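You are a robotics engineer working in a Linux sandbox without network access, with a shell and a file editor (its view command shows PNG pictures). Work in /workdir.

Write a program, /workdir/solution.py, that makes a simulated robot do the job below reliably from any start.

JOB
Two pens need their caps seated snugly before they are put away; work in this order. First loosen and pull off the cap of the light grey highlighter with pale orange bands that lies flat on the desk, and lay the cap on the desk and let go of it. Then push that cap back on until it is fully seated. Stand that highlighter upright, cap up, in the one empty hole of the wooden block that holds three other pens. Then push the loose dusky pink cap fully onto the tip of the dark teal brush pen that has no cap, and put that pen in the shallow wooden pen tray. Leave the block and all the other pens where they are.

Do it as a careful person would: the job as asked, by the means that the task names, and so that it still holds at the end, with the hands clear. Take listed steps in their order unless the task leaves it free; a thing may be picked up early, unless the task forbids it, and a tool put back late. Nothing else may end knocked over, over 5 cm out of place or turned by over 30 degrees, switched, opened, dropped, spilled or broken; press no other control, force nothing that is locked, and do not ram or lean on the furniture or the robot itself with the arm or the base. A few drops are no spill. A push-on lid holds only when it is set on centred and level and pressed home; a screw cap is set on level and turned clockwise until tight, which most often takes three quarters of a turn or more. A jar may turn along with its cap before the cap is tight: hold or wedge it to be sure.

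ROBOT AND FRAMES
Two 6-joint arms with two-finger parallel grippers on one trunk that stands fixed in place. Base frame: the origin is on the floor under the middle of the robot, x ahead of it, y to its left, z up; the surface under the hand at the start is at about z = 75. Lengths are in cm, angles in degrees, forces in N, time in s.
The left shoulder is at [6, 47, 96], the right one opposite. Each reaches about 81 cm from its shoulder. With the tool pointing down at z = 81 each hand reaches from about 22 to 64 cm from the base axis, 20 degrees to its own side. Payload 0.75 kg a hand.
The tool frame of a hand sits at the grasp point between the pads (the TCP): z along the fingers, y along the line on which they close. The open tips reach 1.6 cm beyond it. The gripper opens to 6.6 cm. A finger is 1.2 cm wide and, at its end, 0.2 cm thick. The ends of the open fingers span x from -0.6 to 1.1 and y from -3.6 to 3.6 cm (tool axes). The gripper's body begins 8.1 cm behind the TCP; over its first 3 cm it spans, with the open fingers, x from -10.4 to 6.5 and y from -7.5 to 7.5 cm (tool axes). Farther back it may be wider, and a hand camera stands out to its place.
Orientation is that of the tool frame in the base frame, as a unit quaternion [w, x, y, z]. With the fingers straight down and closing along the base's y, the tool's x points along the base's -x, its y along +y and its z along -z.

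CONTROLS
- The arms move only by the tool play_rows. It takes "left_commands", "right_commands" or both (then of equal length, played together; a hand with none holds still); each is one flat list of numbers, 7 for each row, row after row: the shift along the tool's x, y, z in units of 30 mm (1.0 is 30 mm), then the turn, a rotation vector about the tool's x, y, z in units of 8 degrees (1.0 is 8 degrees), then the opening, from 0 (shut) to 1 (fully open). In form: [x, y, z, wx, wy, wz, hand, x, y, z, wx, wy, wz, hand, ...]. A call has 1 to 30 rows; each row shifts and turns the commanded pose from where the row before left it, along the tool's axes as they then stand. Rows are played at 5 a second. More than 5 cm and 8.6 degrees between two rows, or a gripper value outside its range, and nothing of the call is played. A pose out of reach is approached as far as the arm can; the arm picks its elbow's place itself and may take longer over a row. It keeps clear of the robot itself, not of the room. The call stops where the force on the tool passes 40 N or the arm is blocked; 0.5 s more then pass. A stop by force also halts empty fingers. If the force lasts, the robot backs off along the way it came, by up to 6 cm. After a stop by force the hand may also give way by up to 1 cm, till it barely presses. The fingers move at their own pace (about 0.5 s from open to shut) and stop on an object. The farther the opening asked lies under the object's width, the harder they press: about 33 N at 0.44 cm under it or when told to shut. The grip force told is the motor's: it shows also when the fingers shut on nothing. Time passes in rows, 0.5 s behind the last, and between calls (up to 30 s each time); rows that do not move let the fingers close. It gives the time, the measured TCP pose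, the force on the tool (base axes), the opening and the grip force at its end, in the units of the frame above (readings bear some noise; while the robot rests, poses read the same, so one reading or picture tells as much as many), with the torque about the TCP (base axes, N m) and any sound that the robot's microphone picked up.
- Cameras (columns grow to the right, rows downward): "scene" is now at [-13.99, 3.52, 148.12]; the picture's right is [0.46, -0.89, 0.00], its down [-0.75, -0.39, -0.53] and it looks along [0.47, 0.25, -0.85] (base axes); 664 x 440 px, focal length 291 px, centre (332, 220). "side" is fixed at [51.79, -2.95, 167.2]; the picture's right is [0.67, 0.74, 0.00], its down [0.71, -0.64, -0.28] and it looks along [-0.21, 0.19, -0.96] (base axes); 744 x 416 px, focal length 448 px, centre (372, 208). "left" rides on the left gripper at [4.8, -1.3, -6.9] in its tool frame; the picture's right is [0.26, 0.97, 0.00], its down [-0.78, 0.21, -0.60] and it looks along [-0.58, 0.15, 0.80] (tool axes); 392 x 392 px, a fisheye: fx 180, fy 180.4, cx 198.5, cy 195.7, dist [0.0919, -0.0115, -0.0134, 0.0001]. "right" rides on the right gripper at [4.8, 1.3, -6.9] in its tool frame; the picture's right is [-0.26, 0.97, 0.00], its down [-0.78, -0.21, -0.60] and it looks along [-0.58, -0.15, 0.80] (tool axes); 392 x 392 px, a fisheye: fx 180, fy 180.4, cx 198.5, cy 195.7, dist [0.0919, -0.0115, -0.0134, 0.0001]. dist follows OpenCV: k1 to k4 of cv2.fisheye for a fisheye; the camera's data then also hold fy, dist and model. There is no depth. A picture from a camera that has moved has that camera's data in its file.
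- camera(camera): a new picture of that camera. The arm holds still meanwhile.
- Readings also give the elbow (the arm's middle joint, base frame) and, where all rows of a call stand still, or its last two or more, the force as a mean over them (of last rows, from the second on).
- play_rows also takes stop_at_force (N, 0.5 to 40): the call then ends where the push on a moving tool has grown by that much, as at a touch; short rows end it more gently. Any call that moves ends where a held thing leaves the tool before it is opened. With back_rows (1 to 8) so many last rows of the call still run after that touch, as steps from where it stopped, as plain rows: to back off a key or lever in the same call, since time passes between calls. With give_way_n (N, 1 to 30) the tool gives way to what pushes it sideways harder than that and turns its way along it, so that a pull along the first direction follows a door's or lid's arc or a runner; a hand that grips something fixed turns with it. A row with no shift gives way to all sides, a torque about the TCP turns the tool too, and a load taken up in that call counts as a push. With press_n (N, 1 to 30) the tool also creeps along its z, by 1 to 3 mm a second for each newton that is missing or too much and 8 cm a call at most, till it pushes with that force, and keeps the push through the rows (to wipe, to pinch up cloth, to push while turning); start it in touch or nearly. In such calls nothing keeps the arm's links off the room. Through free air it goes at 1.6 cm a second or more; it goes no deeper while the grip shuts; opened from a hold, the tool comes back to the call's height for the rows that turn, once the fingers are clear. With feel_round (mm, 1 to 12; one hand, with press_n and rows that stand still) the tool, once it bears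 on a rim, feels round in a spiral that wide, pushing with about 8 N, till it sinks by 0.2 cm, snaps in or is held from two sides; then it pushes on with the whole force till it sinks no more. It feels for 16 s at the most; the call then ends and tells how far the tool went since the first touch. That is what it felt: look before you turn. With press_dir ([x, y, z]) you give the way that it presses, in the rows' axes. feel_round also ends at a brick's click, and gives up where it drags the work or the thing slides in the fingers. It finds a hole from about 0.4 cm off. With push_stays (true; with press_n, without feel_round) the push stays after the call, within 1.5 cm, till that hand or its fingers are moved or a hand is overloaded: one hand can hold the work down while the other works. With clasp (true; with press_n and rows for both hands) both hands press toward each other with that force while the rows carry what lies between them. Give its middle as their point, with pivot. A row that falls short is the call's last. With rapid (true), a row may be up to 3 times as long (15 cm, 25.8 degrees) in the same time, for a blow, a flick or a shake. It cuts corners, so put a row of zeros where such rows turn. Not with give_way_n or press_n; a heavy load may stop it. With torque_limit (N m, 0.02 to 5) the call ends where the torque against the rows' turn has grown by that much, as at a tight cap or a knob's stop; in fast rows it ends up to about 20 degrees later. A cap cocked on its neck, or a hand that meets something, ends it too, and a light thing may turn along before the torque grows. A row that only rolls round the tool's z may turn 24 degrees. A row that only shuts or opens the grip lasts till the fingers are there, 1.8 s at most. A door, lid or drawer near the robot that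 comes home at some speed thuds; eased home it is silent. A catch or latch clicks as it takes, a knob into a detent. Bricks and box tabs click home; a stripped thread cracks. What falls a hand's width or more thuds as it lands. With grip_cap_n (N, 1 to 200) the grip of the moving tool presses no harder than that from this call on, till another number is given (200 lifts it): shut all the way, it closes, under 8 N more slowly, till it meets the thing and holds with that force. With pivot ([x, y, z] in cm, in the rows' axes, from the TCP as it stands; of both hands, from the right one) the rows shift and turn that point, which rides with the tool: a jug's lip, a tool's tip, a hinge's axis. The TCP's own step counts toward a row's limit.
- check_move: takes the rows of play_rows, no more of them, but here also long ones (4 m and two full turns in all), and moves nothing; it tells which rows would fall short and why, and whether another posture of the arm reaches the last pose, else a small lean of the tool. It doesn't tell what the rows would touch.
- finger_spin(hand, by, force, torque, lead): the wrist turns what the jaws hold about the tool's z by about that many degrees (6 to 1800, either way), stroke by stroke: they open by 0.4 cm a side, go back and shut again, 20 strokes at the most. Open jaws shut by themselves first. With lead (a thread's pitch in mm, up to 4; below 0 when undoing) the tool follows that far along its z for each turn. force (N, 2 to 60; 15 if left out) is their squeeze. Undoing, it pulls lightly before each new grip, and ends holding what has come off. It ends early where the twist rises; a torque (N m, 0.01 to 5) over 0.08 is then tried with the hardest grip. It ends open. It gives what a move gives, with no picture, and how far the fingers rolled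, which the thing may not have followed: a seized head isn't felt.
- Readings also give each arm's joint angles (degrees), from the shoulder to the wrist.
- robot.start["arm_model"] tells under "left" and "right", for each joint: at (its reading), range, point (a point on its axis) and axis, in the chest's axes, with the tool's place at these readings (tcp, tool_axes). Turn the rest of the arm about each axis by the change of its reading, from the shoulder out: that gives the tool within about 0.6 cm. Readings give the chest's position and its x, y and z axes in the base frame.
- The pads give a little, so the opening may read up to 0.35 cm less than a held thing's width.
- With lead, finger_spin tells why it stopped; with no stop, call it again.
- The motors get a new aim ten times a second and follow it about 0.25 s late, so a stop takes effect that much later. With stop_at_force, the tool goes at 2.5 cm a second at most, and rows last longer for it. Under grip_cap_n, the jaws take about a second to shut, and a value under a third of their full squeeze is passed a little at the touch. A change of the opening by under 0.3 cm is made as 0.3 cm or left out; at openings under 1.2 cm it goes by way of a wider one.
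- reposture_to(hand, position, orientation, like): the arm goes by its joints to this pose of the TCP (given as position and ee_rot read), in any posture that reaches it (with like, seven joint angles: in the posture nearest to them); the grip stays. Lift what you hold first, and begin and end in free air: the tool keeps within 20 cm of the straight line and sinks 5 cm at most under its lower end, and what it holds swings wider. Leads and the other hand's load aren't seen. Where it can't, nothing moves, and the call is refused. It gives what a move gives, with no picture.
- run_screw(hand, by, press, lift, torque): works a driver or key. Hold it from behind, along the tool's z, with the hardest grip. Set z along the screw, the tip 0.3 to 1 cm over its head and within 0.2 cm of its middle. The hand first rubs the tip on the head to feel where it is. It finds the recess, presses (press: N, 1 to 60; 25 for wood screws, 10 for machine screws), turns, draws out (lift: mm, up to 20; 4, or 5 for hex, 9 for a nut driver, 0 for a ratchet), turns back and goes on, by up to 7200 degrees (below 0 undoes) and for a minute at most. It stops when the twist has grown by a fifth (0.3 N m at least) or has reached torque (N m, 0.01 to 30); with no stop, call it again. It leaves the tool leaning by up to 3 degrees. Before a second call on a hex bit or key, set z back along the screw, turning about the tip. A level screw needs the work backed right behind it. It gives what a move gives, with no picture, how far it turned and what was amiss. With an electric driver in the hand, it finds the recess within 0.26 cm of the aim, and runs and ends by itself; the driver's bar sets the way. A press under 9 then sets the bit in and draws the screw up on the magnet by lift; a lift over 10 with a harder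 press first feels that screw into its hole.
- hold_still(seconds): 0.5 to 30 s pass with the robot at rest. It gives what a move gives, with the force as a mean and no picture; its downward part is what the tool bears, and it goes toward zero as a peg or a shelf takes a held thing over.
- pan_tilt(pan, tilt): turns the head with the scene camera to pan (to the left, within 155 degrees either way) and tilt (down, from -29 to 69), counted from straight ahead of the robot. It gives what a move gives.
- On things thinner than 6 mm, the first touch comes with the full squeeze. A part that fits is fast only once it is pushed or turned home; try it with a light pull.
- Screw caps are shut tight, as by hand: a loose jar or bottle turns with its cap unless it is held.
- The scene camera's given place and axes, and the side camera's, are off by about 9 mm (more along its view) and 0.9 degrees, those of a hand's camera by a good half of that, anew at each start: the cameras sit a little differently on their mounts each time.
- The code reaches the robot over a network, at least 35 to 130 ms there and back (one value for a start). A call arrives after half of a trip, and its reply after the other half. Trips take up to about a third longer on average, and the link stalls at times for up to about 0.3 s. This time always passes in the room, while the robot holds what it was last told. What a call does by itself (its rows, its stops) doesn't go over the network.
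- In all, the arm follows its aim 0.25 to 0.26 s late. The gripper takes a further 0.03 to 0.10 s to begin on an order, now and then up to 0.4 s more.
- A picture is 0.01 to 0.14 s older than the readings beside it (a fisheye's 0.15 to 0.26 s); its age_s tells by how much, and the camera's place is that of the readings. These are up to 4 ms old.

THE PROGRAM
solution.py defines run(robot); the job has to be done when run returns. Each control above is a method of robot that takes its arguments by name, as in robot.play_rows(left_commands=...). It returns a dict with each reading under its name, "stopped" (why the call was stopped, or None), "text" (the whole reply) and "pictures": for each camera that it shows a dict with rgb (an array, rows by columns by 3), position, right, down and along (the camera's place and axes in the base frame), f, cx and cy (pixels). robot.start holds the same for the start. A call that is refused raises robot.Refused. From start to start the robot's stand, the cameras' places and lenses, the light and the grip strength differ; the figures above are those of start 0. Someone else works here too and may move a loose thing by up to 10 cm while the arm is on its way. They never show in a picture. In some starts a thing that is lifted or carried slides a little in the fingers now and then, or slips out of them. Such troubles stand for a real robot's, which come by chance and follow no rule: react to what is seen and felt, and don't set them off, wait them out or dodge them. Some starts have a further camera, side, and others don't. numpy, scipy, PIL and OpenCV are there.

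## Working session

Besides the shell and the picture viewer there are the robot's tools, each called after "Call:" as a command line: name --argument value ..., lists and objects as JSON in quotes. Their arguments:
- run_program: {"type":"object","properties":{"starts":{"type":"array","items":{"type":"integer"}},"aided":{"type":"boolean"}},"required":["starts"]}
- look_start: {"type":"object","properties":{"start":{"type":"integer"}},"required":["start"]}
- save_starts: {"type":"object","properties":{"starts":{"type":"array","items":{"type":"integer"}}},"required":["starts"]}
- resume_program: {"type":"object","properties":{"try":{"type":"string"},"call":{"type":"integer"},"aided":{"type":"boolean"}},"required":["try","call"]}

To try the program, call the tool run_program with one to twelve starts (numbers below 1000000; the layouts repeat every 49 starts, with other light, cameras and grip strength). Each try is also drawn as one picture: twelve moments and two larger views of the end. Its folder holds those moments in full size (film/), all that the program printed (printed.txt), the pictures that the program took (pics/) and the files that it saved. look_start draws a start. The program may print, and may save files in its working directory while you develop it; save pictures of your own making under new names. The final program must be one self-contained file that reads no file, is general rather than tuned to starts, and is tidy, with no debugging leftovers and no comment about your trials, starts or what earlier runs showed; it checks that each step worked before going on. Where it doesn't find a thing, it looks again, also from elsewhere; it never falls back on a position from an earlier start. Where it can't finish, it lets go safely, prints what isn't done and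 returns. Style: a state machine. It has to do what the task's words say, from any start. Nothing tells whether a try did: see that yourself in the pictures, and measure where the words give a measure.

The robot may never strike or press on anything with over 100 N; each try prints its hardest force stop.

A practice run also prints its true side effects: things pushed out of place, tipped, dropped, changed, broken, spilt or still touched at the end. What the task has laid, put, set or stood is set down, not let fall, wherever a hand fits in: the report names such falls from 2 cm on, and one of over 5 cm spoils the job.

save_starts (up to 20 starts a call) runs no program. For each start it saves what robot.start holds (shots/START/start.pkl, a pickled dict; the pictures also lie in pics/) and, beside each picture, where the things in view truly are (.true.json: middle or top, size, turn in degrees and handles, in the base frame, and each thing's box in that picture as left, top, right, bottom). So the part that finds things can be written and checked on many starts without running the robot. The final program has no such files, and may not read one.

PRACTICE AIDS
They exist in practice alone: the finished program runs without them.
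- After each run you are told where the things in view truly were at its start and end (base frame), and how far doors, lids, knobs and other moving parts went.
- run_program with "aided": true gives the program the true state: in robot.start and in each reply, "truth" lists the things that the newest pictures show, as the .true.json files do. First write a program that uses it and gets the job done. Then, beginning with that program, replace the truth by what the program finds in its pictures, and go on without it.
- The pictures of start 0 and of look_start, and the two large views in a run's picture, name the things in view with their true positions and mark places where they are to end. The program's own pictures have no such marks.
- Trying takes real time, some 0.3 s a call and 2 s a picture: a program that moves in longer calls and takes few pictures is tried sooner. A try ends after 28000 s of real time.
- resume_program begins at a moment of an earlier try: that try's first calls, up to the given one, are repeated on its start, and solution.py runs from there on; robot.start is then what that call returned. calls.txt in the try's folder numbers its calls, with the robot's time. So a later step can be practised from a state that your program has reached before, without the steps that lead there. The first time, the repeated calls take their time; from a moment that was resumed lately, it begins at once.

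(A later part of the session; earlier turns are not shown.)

```bash
cd /workdir/dev; cat p_head.py p_geo.py p_arm.py 2>/dev/null
```

```text
# ---------------------------------------------------------------- moving

DESK = 75.0
STICTION = rad([0.12, 0.95, 0.35, 0.12, 0.2, 0.12])
STIFFNESS = 100 * np.array([110, 200, 200, 55, 55, 55.0])  # N cm per radian
FINGER_BALLS = np.array([(0.35, 0.2, 1.1, 0.55), (0.2, 0.7, -0.5, 1.0), (0, 1.2, -2.2, 1.4), (0, 1.8, -4.6, 2.0)])
HAND_BALLS = np.array([(0, -5.5, -9.5, 2.3), (0, 0, -9.5, 2.3), (0, 5.5, -9.5, 2.3), (4.8, 0, -8.8, 2.8),
                       (-5.5, 0, -10, 1.6), (-9.0, 0, -9.5, 1.7), (0, 0, -14, 4.0)])
LEEWAY = np.array([4.5, 4.0, 5.0])  # to obstacles, to the other arm and to the desk
DETOURS = ((0, 0), (3, 0), (0, 5), (6, 0), (4, 8), (10, 0), (14, 0), (10, 10), (18, 0), (22, 0), (20, 16))  # up, aside
PARKING = np.array([30, 0, 100.0])
OWN_STAND = (Pose([-15, 0, 42], np.eye(3)), np.array([30, 70, 42.0]))


class Trouble(Exception):
    """A step did not work out."""


class Arm:
    """One arm: what it reads, what it was last told, and what it holds."""

    def __init__(self, start, side):
        self.side, self.chain = side, Chain(start, side)
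        self.outward = EY if side == "left" else -EY
        self.read(start)
        self.aim = self.q.copy()
        self.learnt = np.zeros((2, 6))
        self.opening = 1.0
        self.bias = HERE  # where the hand truly is, seen from where it is read
        self.mount = self.pose.inverse() * camera_pose(start["pictures"][side])
        self.load = None

    @property
    def hand(self):
        return self.pose * self.bias

    def read(self, reply):
        side = self.side
        w, x, y, z = reply[side + "_ee_rot"]
        self.pose = Pose(reply[side + "_position"], Rotation.from_quat([x, y, z, w]).as_matrix())
        self.q = self.chain.solve(self.pose, rad(np.array(reply[side + "_joint angles"])[self.chain.used]))[0]
        self.width = reply[side + "_gripper_width"]

    def balls(self, q, width=None, loaded=True):
        """Balls (x, y, z, radius) that cover the forearm, the hand and what it holds."""
        pose, points, _ = self.chain.links(q)
        fingers = FINGER_BALLS + [0, (self.width if width is None else width) / 2, 0, 0]
        own = np.vstack([fingers, fingers * [1, -1, 1, 1], HAND_BALLS])
        if self.load and loaded:
            own = np.vstack([own, self.load.balls(self.load.hold)])
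        forearm = np.c_[np.linspace(points[4], points[2], 6), np.full(6, 4.0)]
        return np.vstack([np.c_[pose.point(own[:, :3]), own[:, 3]], forearm])

    def rows(self, aims):
        """Rows of play_rows that take the commanded pose through these joint angles."""
        rows, pose = [], self.chain.pose(self.aim)
        for q in aims:
            following = self.chain.pose(q)
            step = pose.inverse() * following
            rows.append([*(step.p / 3.0), *(np.degrees(rotation_vector(step.R)) / 8.0), self.opening])
            pose = following
        return rows

    def line(self, q, goal):
        """Joint angles along the straight way from q to a pose as read."""
        start, path = self.chain.pose(q), [q]
        far, turn = start.gap(goal)
        count = int(max(far / 1.5, turn / 5.0, min(far / 0.3, 5))) + 1
        for k in range(1, count + 1):
            q, error = self.chain.solve(start.towards(goal, k / count), path[-1])
            if error > 0.1 or self.chain.margin(q) < -10:
                raise Trouble(f"the {self.side} arm cannot reach that far")
            path.append(q)
        return path

    def band(self, q):
        """How far the command must lie under and over each joint's angle before the joint gives."""
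        points = self.chain.links(q)[1]
        load = norm((points[4] - points[1])[:2]) - 31.0
        band = np.array([-STICTION, STICTION]) + self.learnt
        band[:, 1] -= load * rad([0.055, 0.028])
        return band

    def rest(self, q, push=(0, 0, 0)):
        """The command under which the joints stay at q while the hand exerts a force."""
        return q + self.band(q).mean(axis=0) + np.asarray(push) @ self.chain.jacobian(q)[1][:3] / STIFFNESS

    def aims_along(self, path):
        """Commands that first take up each joint's friction and then lead it by that, so that it follows the path."""
        aims, rates = [], self.rates(path)
        for q, rate in zip([path[0]] + path, [rates[0]] * 2 + list(rates)):
            low, high = self.band(q)
            aims.append(q + low + (high - low) * np.clip(0.5 + rate / rad(0.08), 0, 1))
        return aims

    @staticmethod
    def rates(path):
        return np.diff(path, axis=0) * min(len(path) - 1, 6)

    def learn(self, path):
        """Adjusts the friction band by how far the joints fell short of a path's end."""
        short = np.clip(path[-1] - self.q, -rad(0.8), rad(0.8))
        for joint, (last, whole) in enumerate(zip(self.rates(path)[-1], path[-1] - path[0])):
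            if joint not in (1, 2):
                self.learnt[:, joint] += 0.35 * short[joint]
            elif abs(last) > rad(0.04):
                stuck = abs(whole) > rad(0.1) and abs(self.q[joint] - path[0][joint]) < 0.35 * abs(whole)
                self.learnt[int(last > 0), joint] += 0.6 * short[joint] + stuck * np.sign(last) * rad(0.12)
        middle, half = self.learnt.mean(axis=0), (self.learnt[1] - self.learnt[0]) / 2
        self.learnt = middle + np.outer([-1, 1], np.clip(half, -0.5 * STICTION, STICTION))


def ball_gap(some, others):
    return float((np.linalg.norm(some[:, None, :3] - others[:, :3], axis=2) - some[:, 3:] - others[:, 3]).min())


def box_gap(balls, pose, half):
    out = np.abs(pose.local(balls[:, :3])) - half
    return float((np.linalg.norm(np.maximum(out, 0), axis=1) + np.minimum(out.max(1), 0) - balls[:, 3]).min())


def height(balls):
    return float((balls[:, 2] - balls[:, 3]).min()) - DESK


class Rig:
    """Moves the arms by their readings, making up for friction and give in the joints."""

    def __init__(self, robot):
        self.robot = robot
        self.left, self.right = self.arms = [Arm(robot.start, side) for side in SIDES]
        self.boxes = {"stand": OWN_STAND}
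        self.sounds = ""

    def other(self, arm):
        return self.right if arm is self.left else self.left

    def read(self, reply):
        for arm in self.arms:
            arm.read(reply)
        self.sounds += "".join(line for line in reply["text"].splitlines() if line.startswith("heard"))
        return reply

    def room(self, balls, but=None):
        return min(box_gap(balls, *box) for name, box in self.boxes.items() if name != but)

    def play(self, aims):
        """Plays lists of commanded joint angles, {arm: aims}."""
        count = max(len(path) for path in aims.values())
        aims = {arm: [arm.aim] + list(path) + [path[-1]] * (count - len(path)) for arm, path in aims.items()}
        fine = {arm: [] for arm in aims}
        for k in range(count):
            gaps = [arm.chain.pose(path[k]).gap(arm.chain.pose(path[k + 1])) for arm, path in aims.items()]
            parts = int(max(max(far / 3.0, turn / 7.0) for far, turn in gaps)) + 1
            for arm, path in aims.items():
                fine[arm] += list(np.linspace(path[k], path[k + 1], parts + 1)[1:])
        for first in range(0, len(next(iter(fine.values()))), 30):
            commands = {arm.side + "_commands": np.ravel(arm.rows(path[first:first + 30])).tolist()
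                        for arm, path in fine.items()}
            reply = self.read(self.robot.play_rows(**commands))
            for arm, path in fine.items():
                arm.aim = arm.rest(arm.q) if reply["stopped"] else path[first:first + 30][-1]
            if reply["stopped"]:
                raise Trouble(f"a move was stopped: {reply['stopped']}")
            for arm in self.arms:
                if arm.load and arm.width < 0.4:
                    raise Trouble(f"the {arm.load.name} slipped out of the fingers")

    def follow(self, paths, free=True):
        """Follows paths of joint angles, {arm: path}, and ends with the joints unloaded."""
        aims = {}
        for arm, path in paths.items():
            lead = arm.aims_along(path)
            aims[arm] = lead + [lead[-1], lead[-1], arm.rest(path[-1])]
        self.play(aims)
        if free:
            for arm, path in paths.items():
                arm.learn(path)

    def move(self, goals, within=0.3, tries=1, free=True):
        """Moves hands straight to poses, {arm: pose}, and corrects until they are read within so many cm."""
        for _ in range(tries):
            self.follow({arm: arm.line(arm.q, goal * arm.bias.inverse()) for arm, goal in goals.items()}, free)
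            goals = {arm: goal for arm, goal in goals.items()
                     if norm(arm.hand.point(PINCH) - goal.point(PINCH)) > within}
            if not goals:
                break

    def travel(self, arm, goal):
        """Takes a hand to a distant pose, on the lowest way that stays clear of everything."""
        end, other = arm.chain.posture(goal), self.other(arm)
        if end is None:
            raise Trouble(f"the {arm.side} arm cannot reach that far")
        if ball_gap(arm.balls(end), other.balls(other.q)) < 1.5:
            self.step_aside(other, arm.balls(end))
        others = other.balls(other.q)

        def shortfall(path):
            """By how much a path comes too near anything. Close to its ends it may be as near as they are."""
            balls = [arm.balls(q) for q in path]
            leeway = np.array([(self.room(now), ball_gap(now, others), height(now)) for now in balls])
            gone = np.array([[norm(now[0] - end[0]) for end in (balls[0], balls[-1])] for now in balls])
            needed = np.minimum(leeway[0] + 0.2 * gone[:, :1], leeway[-1] + 0.2 * gone[:, 1:])
            return float((np.minimum(needed, LEEWAY) - leeway).max())

        least, best = np.inf, None
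        for lift, aside in DETOURS:
            by = lift * UP + aside * arm.outward
            try:
                out, back = arm.line(arm.q, arm.pose.shifted(by)), arm.line(end, goal.shifted(by))
            except Trouble:
                continue
            count = int(np.abs(back[-1] - out[-1]).max() / rad(6)) + 2
            path = out[:-1] + list(np.linspace(out[-1], back[-1], count)) + back[-2::-1]
            least, best = min((least, best), (shortfall(path), path), key=lambda way: way[0])
            if least < 0.4:
                break
        if least > 2.5:
            raise Trouble(f"the {arm.side} arm has no clear way")
        arm.bias = HERE
        self.follow({arm: best})

    def step_aside(self, arm, balls):
        """Takes a hand out of the space that some balls fill."""
        for aside, back, lift in sorted(product((4, 8, 14, 22), (0, 8), (0, 5, 14)), key=norm):
            goal = arm.pose.shifted(aside * arm.outward - back * EX + lift * UP)
            q = arm.chain.posture(goal)
            if arm.chain.margin(q) > 0 and min(ball_gap(arm.balls(q), balls), self.room(arm.balls(q))) > 3:
                return self.travel(arm, goal)
        raise Trouble(f"the {arm.side} arm cannot make room")

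    def withdraw(self, arm):
        """Draws an empty hand back from whatever may be between its fingers."""
        if height(arm.balls(arm.q)) < 12:
            self.grip(arm, max(6.6 * arm.opening, 2.8))
            self.move({arm: arm.hand.shifted(-5 * arm.hand.R[:, 2])}, free=False)

    def park(self, arm):
        self.travel(arm, Pose(PARKING + 42 * arm.outward, grasp_frame(-EX, -UP, 0)))

    def grip(self, arm, width):
        opening = float(np.clip(width / 6.6, 0, 1))
        if opening != arm.opening:
            arm.opening = opening
            self.play({arm: [arm.aim] * 4})

    def touch_down(self, arm, goal, deepest):
        """Lowers a hand through a pose till it rests on something. Tells whether it met anything."""
        for below in np.arange(goal.p[2] - arm.hand.p[2] + 0.8, deepest, 0.45):
            aim, before = goal.shifted(-below * UP), arm.hand.p[2]
            self.move({arm: aim}, free=False)
            if arm.hand.p[2] - aim.p[2] > 0.55 and before - arm.hand.p[2] < 0.2 and below > -2.2:
                self.play({arm: [arm.rest(arm.q)]})
                return True
        return False

    def squeeze(self, pushes, forces, enough):
        """Both hands stay in place and exert a growing force, {arm: direction}, till it is enough."""
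        stay, self.sounds = {arm: arm.q.copy() for arm in pushes}, ""
        for force in forces:
            self.play({arm: [arm.rest(stay[arm], force * way)] * 2 for arm, way in pushes.items()})
            if enough():
                return True
        return False
```

```bash
cd /workdir/dev; cat p_geom.py p_see.py p_shape.py
```

```text
from collections import Counter, namedtuple
from itertools import product

import cv2
import numpy as np
from scipy import ndimage
from scipy.spatial.transform import Rotation

SIDES = ("left", "right")
EX, EY, UP = np.eye(3)
PINCH = np.array([0.35, 0.0, 1.15])  # where a rod's axis passes between the fingertips, in the tool's frame
rad = np.radians


def norm(v):
    return float(np.linalg.norm(v))


def unit(v):
    v = np.asarray(v, float)
    return v / (np.linalg.norm(v, axis=-1, keepdims=True) + 1e-12)


def across(v, axis):
    """The part of v that is square to the unit vector axis."""
    return v - axis * (v @ axis)


def heading(degrees):
    return np.array([np.cos(rad(degrees)), np.sin(rad(degrees)), 0.0])


def angle_between(a, b):
    return float(np.degrees(np.arccos(np.clip(unit(a) @ unit(b), -1, 1))))


def rotation(vector):
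    return cv2.Rodrigues(np.asarray(vector, float))[0]


def rotation_vector(matrix):
    return Rotation.from_matrix(matrix).as_rotvec()


def turning(a, b):
    """The smallest rotation that takes direction a to direction b."""
    return rotation(unit(np.cross(a, b)) * rad(angle_between(a, b)))


class Pose:
    """A place p and an orientation R."""

    def __init__(self, p, R):
        self.p, self.R = np.array(p, float), np.array(R, float)

    def __mul__(self, other):
        return Pose(self.point(other.p), self.R @ other.R)

    def inverse(self):
        return Pose(-self.R.T @ self.p, self.R.T)

    def point(self, local):
        return np.asarray(local, float) @ self.R.T + self.p

    def local(self, point):
        return (np.asarray(point, float) - self.p) @ self.R

    def shifted(self, by):
        return Pose(self.p + by, self.R)

    def turned(self, by, about):
        return Pose(about + by @ (self.p - about), by @ self.R)

    def towards(self, other, share):
        turn = rotation_vector(self.R.T @ other.R)
        return Pose(self.p + share * (other.p - self.p), self.R @ rotation(share * turn))

    def gap(self, other):
        """Distance in cm and in degrees."""
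        return norm(other.p - self.p), np.degrees(norm(rotation_vector(self.R.T @ other.R)))


HERE = Pose(np.zeros(3), np.eye(3))


class Chain:
    """Kinematics of one arm, in the base frame."""

    WEIGHTS = np.array([1, 1, 1, 20, 20, 20.0])

    def __init__(self, start, side):
        model = start["arm_model"][side]
        chest = Pose(start["chest position"], np.array(start["chest axes"], float).T)
        self.used = [i for i, axis in enumerate(model["axis"]) if norm(axis) > 0.5]
        self.at = rad(np.array(model["at"])[self.used])
        self.limits = rad(np.array(model["range"])[self.used])
        self.points = chest.point(np.array(model["point"])[self.used])
        self.axes = unit(np.array(model["axis"])[self.used] @ chest.R.T)
        axes = Rotation.from_matrix(np.array(model["tool_axes"]).T).as_matrix()
        self.tool = chest * Pose(model["tcp"], axes)

    def links(self, q):
        """The tool's pose, and a point on and the axis of every joint."""
        R, t, points, axes = np.eye(3), np.zeros(3), [], []
        for axis, point, turn in zip(self.axes, self.points, q - self.at):
            points.append(R @ point + t)
            axes.append(R @ axis)
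            step = rotation(axis * turn)
            t, R = t + R @ (point - step @ point), R @ step
        return Pose(t, R) * self.tool, np.array(points), np.array(axes)

    def pose(self, q):
        return self.links(q)[0]

    def jacobian(self, q):
        pose, points, axes = self.links(q)
        return pose, np.vstack([np.cross(axes, pose.p - points).T, axes.T])

    def solve(self, goal, q):
        """Joint angles for a pose, iterated from q, and what is left of the error."""
        q = np.array(q, float)
        for _ in range(40):
            pose, J = self.jacobian(q)
            error = np.r_[goal.p - pose.p, rotation_vector(goal.R @ pose.R.T)] * self.WEIGHTS
            if norm(error) < 1e-3:
                break
            J = J * self.WEIGHTS[:, None]
            step = np.linalg.solve(J.T @ J + np.eye(6) * min(4.0, error @ error + 1e-3), J.T @ error)
            q += step * min(1.0, 0.5 / np.abs(step).max())
        return q, norm(error)

    def posture(self, goal):
        """The elbow-up, wrist-down joint angles for a pose, or None where it is out of reach."""
        shoulder, wrist = self.points[1], goal.point(self.tool.local(self.points[4]))
        out, was = wrist - shoulder, self.points[4] - shoulder
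        if norm(out) > norm(self.points[2] - shoulder) + norm(self.points[4] - self.points[2]):
            return None
        swing = np.arctan2(np.cross(was, out)[2], was[:2] @ out[:2]) * self.axes[0][2]
        q = np.array([self.at[0] + swing, rad(30), rad(70), 0.0, rad(60), 0.0])
        turn = self.pose(q).R.T @ goal.R
        q[5] = np.arctan2(turn[1, 0] - turn[0, 1], turn[0, 0] + turn[1, 1]) * np.sign(self.axes[5] @ self.tool.R[:, 2])
        q, error = self.solve(goal, q)
        if q[4] < 0:
            q, error = self.solve(goal, q * [1, 1, 1, 1, -1, 1] + [0, 0, 0, np.pi, 0, np.pi])
        return (q + np.pi) % (2 * np.pi) - np.pi if error < 0.05 else None

    def margin(self, q):
        """Degrees left to the nearest joint limit, stretched elbow or straight wrist."""
        if q is None:
            return -90.0
        to_limits = min((q - self.limits[:, 0]).min(), (self.limits[:, 1] - q).min())
        return float(np.degrees(min(to_limits, q[2] - rad(22), q[4] - rad(15))))


def grasp_frame(axis, approach, lean):
    """Tool axes for holding a rod whose axis points to the camera's side, that end leading by lean degrees."""
    approach = unit(across(np.asarray(approach, float), axis))
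    z = np.cos(rad(lean)) * approach + np.sin(rad(lean)) * axis
    x = np.cos(rad(lean)) * axis - np.sin(rad(lean)) * approach
    return np.column_stack([x, np.cross(z, x), z])


def camera_pose(picture):
    axes = np.array([picture["right"], picture["down"], picture["along"]], float).T
    return Pose(picture["position"], Rotation.from_matrix(axes).as_matrix())


def level(place, degrees):
    """A pose that is only turned about the vertical."""
    return Pose(place, rotation(UP * rad(degrees)))


def upright(pose, up):
    """The same rod, with its z axis rolled towards a direction."""
    x = pose.R[:, 0]
    z = unit(across(up, x))
    return Pose(pose.p, np.column_stack([x, np.cross(z, x), z]))


def rolled(pose, degrees):
    return pose * Pose(np.zeros(3), rotation(EX * rad(degrees)))


def slid(pose, by):
    return pose.shifted(by * pose.R[:, 0])


# ---------------------------------------------------------------- seeing

def colour_features(rgb):
    """Logarithmic redness, blueness and brightness: their differences do not depend on the light."""
    r, g, b = np.moveaxis(np.log(np.asarray(rgb, np.float32) + 14), -1, 0)
    return np.stack([1.3 * (r - g), b - g, 0.13 * (r + g + b)], axis=-1)


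def likeness(seen, expected):
    """From 0 to 1: whether a step in colour is of the expected kind and about as strong, or stronger."""
    size = (expected ** 2).sum(-1)
    along = (seen * expected).sum(-1) / size
    aside = (seen ** 2).sum(-1) - along ** 2 * size
    strength = np.clip(along, 0, 1)
    return np.maximum(1.15 * strength * (2 - strength) - 0.15, 0) * np.exp(-aside / (0.02 + 0.3 * size * strength))


class Body:
    """A pose that is to be estimated, in its parent's frame, and how far it may be off (cm and degrees)."""

    def __init__(self, pose, slack=(0,) * 6, parent=None):
        self.prior, self.pose, self.parent = pose, pose, parent
        self.slack = np.maximum(np.r_[slack[:3], rad(slack[3:])], 1e-4)

    def place(self):
        return self.parent.place() * self.pose if self.parent else self.pose

    def line(self):
        return [self] + (self.parent.line() if self.parent else [])

    def offset(self):
        change = self.prior.inverse() * self.pose
        return np.r_[change.p, rotation_vector(change.R)]


class View:
    """One picture, with its lens and the body of its camera."""

    def __init__(self, picture, camera):
        self.camera, self.rgb = camera, picture["rgb"].astype(np.float32)
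        self.focal = np.array([picture["f"], picture.get("fy", picture["f"])], np.float32)
        self.centre = np.array([picture["cx"], picture["cy"]], np.float32) - 0.5
        self.fisheye = picture.get("dist") if picture.get("model") == "fisheye" else None
        self.features = colour_features(cv2.GaussianBlur(self.rgb, (0, 0), 0.6))
        rows, columns = self.rgb.shape[:2]
        self.clear = np.zeros((rows, columns), np.float32)
        self.clear[2:-2, 2:-2] = 1
        if self.fisheye is not None:
            self.clear *= np.hypot(*(np.mgrid[:rows, :columns] - self.centre[::-1, None, None])) < 0.53 * rows

    def project(self, points):
        """Pixels of points in the camera's frame."""
        flat, ahead = points[..., :2], points[..., 2:]
        if self.fisheye is None:
            return flat / np.maximum(ahead, 1e-3) * self.focal + self.centre
        off = np.sqrt((flat ** 2).sum(-1, keepdims=True)) + 1e-6
        angle = np.arctan2(off, ahead)
        square = np.minimum(angle * angle, 1.7)
        k1, k2, k3, k4 = self.fisheye
        bent = angle * (1 + square * (k1 + square * (k2 + square * (k3 + square * k4))))
        return flat * (bent / off) * self.focal + self.centre

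    def pixels(self, points):
        return self.project(self.camera.place().local(points))

    @staticmethod
    def sample(image, pixels):
        """Values of an image at pixels that come as an array of three axes."""
        return cv2.remap(image, pixels.astype(np.float32), None, cv2.INTER_LINEAR)

    def hide(self, points):
        """Leaves out what lies behind the hull of some points."""
        hull = cv2.convexHull(np.round(np.clip(self.pixels(points), -2000, 2000)).astype(np.int32))
        cv2.fillConvexPoly(self.clear, hull, 0)

    def trace(self, shape, places, turns):
        """A shape's edge points at many poses: in its own frame, as pixels, their outward normals, probe depths."""
        camera = self.camera.place()
        places, turns = camera.local(places).astype(np.float32), (camera.R.T @ turns).astype(np.float32)
        own, tangents = shape.edges(-np.einsum("ki,kij->kj", places, turns))
        points = own @ turns.transpose(0, 2, 1) + places[:, None]
        pixels = self.project(points)
        along = self.project(points + 0.05 * tangents @ turns.transpose(0, 2, 1)) - pixels
        along /= np.hypot(along[..., :1], along[..., 1:]) + 1e-6
        depths = shape.depth * self.focal[0] / np.linalg.norm(points, axis=-1)
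        return own, pixels, along[..., ::-1] * np.float32([1, -1]), np.maximum(depths, 1.2 * shape.depth / 0.25)

    def agreement(self, shape, places, turns):
        """For many poses, how well each edge point shows, and whether it is in sight."""
        _, pixels, normals, depths = self.trace(shape, places, turns)
        inner, outer = pixels - normals * depths[..., None], pixels + normals * np.maximum(depths, 1.8)[..., None]
        clear = self.sample(self.clear, inner) * self.sample(self.clear, outer)
        step = self.sample(self.features, inner) - self.sample(self.features, outer)
        return likeness(step, shape.contrast) * clear, clear

    def score(self, shape, places, turns):
        """For many poses, the share of a shape's outline that shows."""
        scores = []
        for k in range(0, len(places), 1000):
            good, clear = self.agreement(shape, places[k:k + 1000], turns[k:k + 1000])
            scores.append(good @ shape.weight / (0.75 * clear @ shape.weight + 0.25 * shape.weight.sum()))
        return np.concatenate(scores)

    def rate(self, shape, pose):
        return float(self.score(shape, pose.p[None], pose.R[None])[0])

    def climb(self, shape, pose, slack, pull=0.012, seeds=2000):
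        """The best match of a shape about a pose that may be off by some slack (cm and degrees): score, pose."""
        chance, slack = np.random.default_rng(0), Body(pose, slack).slack
        pivot = pose.point(shape.centre)

        def placed(offsets):
            turns = pose.R @ Rotation.from_rotvec(offsets[:, 3:]).as_matrix()
            return pivot + offsets[:, :3] @ pose.R.T - turns @ shape.centre, turns

        def rated(offsets):
            return self.score(shape, *placed(offsets)) - pull * ((offsets / slack) ** 2).sum(1)

        best = np.vstack([np.zeros(6), chance.normal(size=(seeds, 6)) * slack])
        best = best[np.argsort(-rated(best))[:seeds // 80 + 4]]
        stride = np.minimum(slack, [1.5, 0.4, 0.6, 0.05, 0.08, 0.08])
        for size in np.geomspace(1.0, 0.08, 12):
            shape_of = (len(best), 14, 6)
            tried = best[:, None] + chance.normal(size=shape_of) * chance.uniform(size=shape_of) * stride * size
            tried[:, 0] = best
            scores = rated(tried.reshape(-1, 6)).reshape(len(best), -1)
            best, scores = tried[np.arange(len(best)), scores.argmax(1)], scores.max(1)
        places, turns = placed(best[[scores.argmax()]])
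        return self.rate(shape, Pose(places[0], turns[0])), Pose(places[0], turns[0])


class Sight:
    """A shape, as it shows in a view."""

    def __init__(self, view, shape, body):
        self.view, self.shape, self.body = view, shape, body
        self.targets = self.normals = self.weights = None

    def outline(self, pose):
        own, *rest = (part[0] for part in self.view.trace(self.shape, pose.p[None], pose.R[None]))
        return pose.point(own), *rest

    def measure(self, pose, reach):
        """Finds the shape's edges within so many pixels of where they would be at a pose."""
        view, (_, pixels, normals, depths) = self.view, self.outline(pose)
        offsets = np.arange(-reach, reach + 0.1, 0.5)
        line = pixels + normals * offsets[:, None, None]
        span = normals * np.clip(depths, 1.2, 2.5)[:, None]
        step = view.sample(view.features, line - span) - view.sample(view.features, line + span)
        clear = view.sample(view.clear, line - span) * view.sample(view.clear, line + span)
        good = likeness(step, self.shape.contrast) * clear
        best = np.argmax(good * np.exp(-0.5 * (offsets[:, None] / reach) ** 2), axis=0)
        fine = offsets[best, None] + np.arange(-2.0, 2.1, 0.5)
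        profile = view.sample(view.rgb, pixels[:, None] + normals[:, None] * fine[..., None])
        fall = (np.diff(profile, axis=1) * (profile[:, -1:] - profile[:, :1])).sum(-1)
        fall = np.maximum(fall - 0.3 * fall.max(axis=1, keepdims=True), 0) + 1e-6
        found = (fall * (fine[:, 1:] - 0.25)).sum(1) / fall.sum(1)
        self.targets, self.normals = pixels + normals * found[:, None], normals
        self.weights = good[best, np.arange(len(best))] ** 2 * self.shape.weight

    def linearised(self, bodies):
        """How far the outline misses its edges, and how that changes as the bodies move."""
        points, pixels = self.outline(self.body.place())[:2]
        nudged = self.view.pixels(points + 0.01 * np.eye(3)[:, None]) - self.view.pixels(points)
        slope = (nudged * self.normals).sum(-1).T / 0.01
        rows = np.zeros((len(points), len(bodies), 6))
        for sign, line in ((1, self.body.line()), (-1, self.view.camera.line())):
            for link in line:
                place = link.place()
                rows[:, bodies.index(link)] += sign * np.hstack(
                    [slope @ place.R, np.cross(points - place.p, slope) @ place.R])
        return rows.reshape(len(points), -1), ((self.targets - pixels) * self.normals).sum(1), self.weights


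def fit(sights):
    """Moves the bodies until the outlines lie on the edges that were found for them."""
    bodies = list(dict.fromkeys(body for sight in sights for body in sight.body.line() + sight.view.camera.line()))
    stiffness = np.concatenate([body.slack for body in bodies]) ** -2.0
    for scales in ((50, 20, 6, 3, 2, 1.5), (2, 1), (1.5, 0.8), (1, 0.7)):
        for scale in scales:
            J, errors, weights = (np.concatenate(part) for part in zip(*(sight.linearised(bodies) for sight in sights)))
            weights = weights / (1 + (errors / scale) ** 2) ** 2
            offsets = np.concatenate([body.offset() for body in bodies])
            step = np.linalg.solve(J.T @ (J * weights[:, None]) + np.diag(stiffness),
                                   J.T @ (weights * errors) - stiffness * offsets)
            for body, change in zip(bodies, step.reshape(-1, 6)):
                body.pose = body.pose * Pose(change[:3], rotation(change[3:]))
        for sight in sights:
            sight.measure(sight.body.place(), 2.0)


# ---------------------------------------------------------------- what the things look like

# Colours, as steps in colour_features from that of the desk.
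WOOD, PALE, SHADE = (0, 0, 0), (-0.06, 0.1, 0.04), (0, -0.01, -0.12)
HOLLOW, BLACK = (0.06, -0.1, -0.22), (-0.25, 0.3, -0.4)
GREY, ORANGE, SLATE, STEEL = (-0.3, 0.4, 0.1), (0.03, 0.13, 0.08), (-0.32, 0.36, -0.11), (-0.3, 0.32, 0.1)
TEAL, PINK, NIB, DARK = (-0.58, 0.43, -0.17), (0.14, 0.25, -0.1), (0.02, 0.07, -0.2), (0, 0.08, -0.24)


class Outline:
    """Straight edges (start, end, step in colour, probe depth); seen from outside, they run clockwise."""

    def __init__(self, edges, spacing):
        rows = []
        for start, end, contrast, depth in edges:
            start, end = np.array(start, float), np.array(end, float)
            count = max(round(norm(end - start) / (spacing * depth)), 2)
            rows += [(start + (end - start) * (k + 0.5) / count, unit(end - start), contrast, depth)
                     for k in range(count)]
        self.points, self.tangents, self.contrast, self.depth = (np.array(part, np.float32) for part in zip(*rows))
        self.weight, self.centre = np.ones(len(rows), np.float32), self.points.mean(axis=0)

    def edges(self, eyes):
        size = (len(eyes), *self.points.shape)
        return np.broadcast_to(self.points, size), np.broadcast_to(self.tangents, size)


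def rectangle(middle, half, contrast, depth):
    corners = np.array([(1, 1, 0), (1, -1, 0), (-1, -1, 0), (-1, 1, 0)]) * [*half, 0] + middle
    return [(corners[k - 1], corners[k], contrast, depth) for k in range(4)]


class Group:
    """Several shapes as one: (shape, pose, weight)."""

    def __init__(self, parts):
        self.parts, self.centre = parts, parts[0][0].centre
        self.contrast = np.concatenate([shape.contrast for shape, _, _ in parts])
        self.depth = np.concatenate([shape.depth for shape, _, _ in parts])
        self.weight = np.concatenate([shape.weight * weight for shape, _, weight in parts])

    def edges(self, eyes):
        found = [(pose, *shape.edges(pose.local(eyes))) for shape, pose, _ in self.parts]
        return (np.hstack([pose.point(points) for pose, points, _ in found]).astype(np.float32),
                np.hstack([tangents @ pose.R.T for pose, _, tangents in found]).astype(np.float32))


class Rod:
    """A round thing along x, made of pieces (from x, to x, radius there, radius here, colour).

    A pen has its origin at its shoulder and a cap at its mouth, so that both have one pose when the cap is seated.
    """

    def __init__(self, pieces, back_end=True, front_end=True):
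        self.pieces, self.back, self.front = pieces, pieces[0][0], pieces[-1][1]
        self.centre, self.radius = EX * (self.back + self.front) / 2, max(piece[2] for piece in pieces)
        rows = []  # x, radius, angle from the eye, slope, facing (0 a side, 1 a ring, 2 an end), contrast, depth, weight
        for k, (start, end, first, last, colour) in enumerate(pieces):
            count = max(round((end - start) / (0.35 if end > -4 else 0.6)), 1)
            for share in (np.arange(count) + 0.5) / count:
                radius = first + share * (last - first)
                rows += [(start + share * (end - start), radius, side * 90, (last - first) / (end - start), 0,
                          colour, min(0.6 * radius, 0.25), 1.0) for side in (1, -1)]
            beyond = pieces[k + 1][4] if k + 1 < len(pieces) else WOOD if front_end else colour
            depth = min(0.25, 0.45 * min(piece[1] - piece[0] for piece in pieces[k:k + 2]))
            rows += [(end, last, turn, 0, 2 if beyond is WOOD else 1, np.subtract(colour, beyond), depth, 2.0)
                     for turn in (-25, 25)]
        rows += [(self.back, pieces[0][2], turn, 0, -2, pieces[0][4], 0.25, 2.0) for turn in (-25, 25) if back_end]
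        self.x, self.r, turn, self.slope, self.facing, self.contrast, self.depth, self.weight = (
            np.array(part, np.float32) for part in zip(*(row for row in rows if norm(row[5]) > 0.2)))
        self.turn = rad(turn)

    def edges(self, eyes):
        ring = self.facing != 0
        far = np.hypot(eyes[:, 1], eyes[:, 2])[:, None]
        end_on = (np.abs(self.facing) == 2) & ((eyes[:, :1] - self.x) * self.facing > 0)
        turn = np.where(ring, self.turn + np.pi * end_on, self.turn * (1 - np.minimum(self.r / far, 0.5) / 1.57))
        turn = (turn + np.arctan2(eyes[:, 2], eyes[:, 1])[:, None]).astype(np.float32)
        cos, sin, zero = np.cos(turn), np.sin(turn), np.zeros_like(turn)
        around = np.stack([zero, -sin, cos], -1) * (np.sign(self.facing) * (1 - 2 * end_on))[..., None]
        lengthwise = np.stack([zero + 1, self.slope * cos, self.slope * sin], -1) * -np.sign(self.turn)[:, None]
        return (np.stack([self.x + zero, self.r * cos, self.r * sin], -1),
                np.where(ring[:, None], around, lengthwise).astype(np.float32))


FINGER_EDGE = np.array([(1.46, 1.56, -1.5), (0.83, 0.26, 1.6), (0.83, 0, 1.6), (-0.13, 0, 1.6), (-1.98, 0.51, -3.5)])
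FINGER_HULL = np.vstack([FINGER_EDGE, [(1.46, 0.31, -1.5), (1.9, 0.7, -4.5), (2.0, 3.6, -3.2), (-3.5, 1.0, -8),
                                       (-3.5, 4.0, -8)]])


def fingertips(width):
    """The silhouette of both fingertips in the tool's frame."""
    edges = []
    for sign in (1, -1):
        corners = (FINGER_EDGE + [0, width / 2, 0]) * [1, sign, 1]
        edges += [(*corners[first:first + 2][::-sign], BLACK, 0.12) for first in (0, 2, 3)]
    return Outline(edges, 2.5)


MARKER_BARREL = [(-10.0, -9.4, 0.48, 0.54, GREY), (-9.4, -2.75, 0.54, 0.55, GREY), (-2.75, -2.13, 0.55, 0.55, ORANGE),
                 (-2.13, -1.81, 0.55, 0.55, GREY), (-1.81, -1.19, 0.55, 0.55, ORANGE), (-1.19, -0.87, 0.55, 0.55, GREY),
                 (-0.87, -0.25, 0.55, 0.55, ORANGE), (-0.25, 0.0, 0.55, 0.55, GREY)]
MARKER_TIP = [(0.0, 0.9, 0.44, 0.42, GREY), (0.9, 1.75, 0.42, 0.27, GREY), (1.75, 2.35, 0.18, 0.18, ORANGE)]
MARKER_CAP = [(0.0, 2.75, 0.55, 0.55, SLATE), (2.75, 3.13, 0.55, 0.55, STEEL), (3.13, 3.6, 0.55, 0.53, SLATE)]
BRUSH_BARREL = [(-14.05, -8.0, 0.38, 0.5, TEAL), (-8.0, 0.0, 0.5, 0.5, TEAL)]
BRUSH_TIP = [(0.0, 1.3, 0.42, 0.42, TEAL), (1.3, 2.7, 0.42, 0.22, TEAL), (2.7, 3.85, 0.2, 0.05, NIB)]
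BRUSH_CAP = [(0.0, 1.6, 0.64, 0.64, TEAL), (1.6, 4.8, 0.64, 0.64, PINK)]

BLOCK_HALF, HOLE_DEPTH, PENS_ABOVE = np.array([5.6, 2.3, 2.9]), 5.4, 8.2
HOLES = np.array([-3.9, -1.3, 1.3, 3.9])
TRAY_HALF, TRAY_FLOOR, TRAY_RIM = np.array([9.9, 12.0]), 0.5, 1.6


def block_shape(empty):
    """The block's top with one hole empty, and pens in the others. Its origin is the middle of the top."""
    pen = Rod([(0.4, PENS_ABOVE, 0.52, 0.55, DARK)])
    hole = Outline(rectangle(EX * empty, (0.7, 0.7), HOLLOW, 0.15), 1.5)
    return Group([(Outline(rectangle(np.zeros(3), BLOCK_HALF[:2], PALE, 0.25), 2.5), HERE, 1.0), (hole, HERE, 1.5)]
                 + [(pen, Pose(EX * x, turning(EX, UP)), 0.4) for x in HOLES if x != empty])


TRAY_SHAPE = Outline(rectangle(np.zeros(3), TRAY_HALF + 0.5, PALE, 0.15)
                     + rectangle(np.zeros(3), TRAY_HALF, SHADE, 0.15), 8.0)
```

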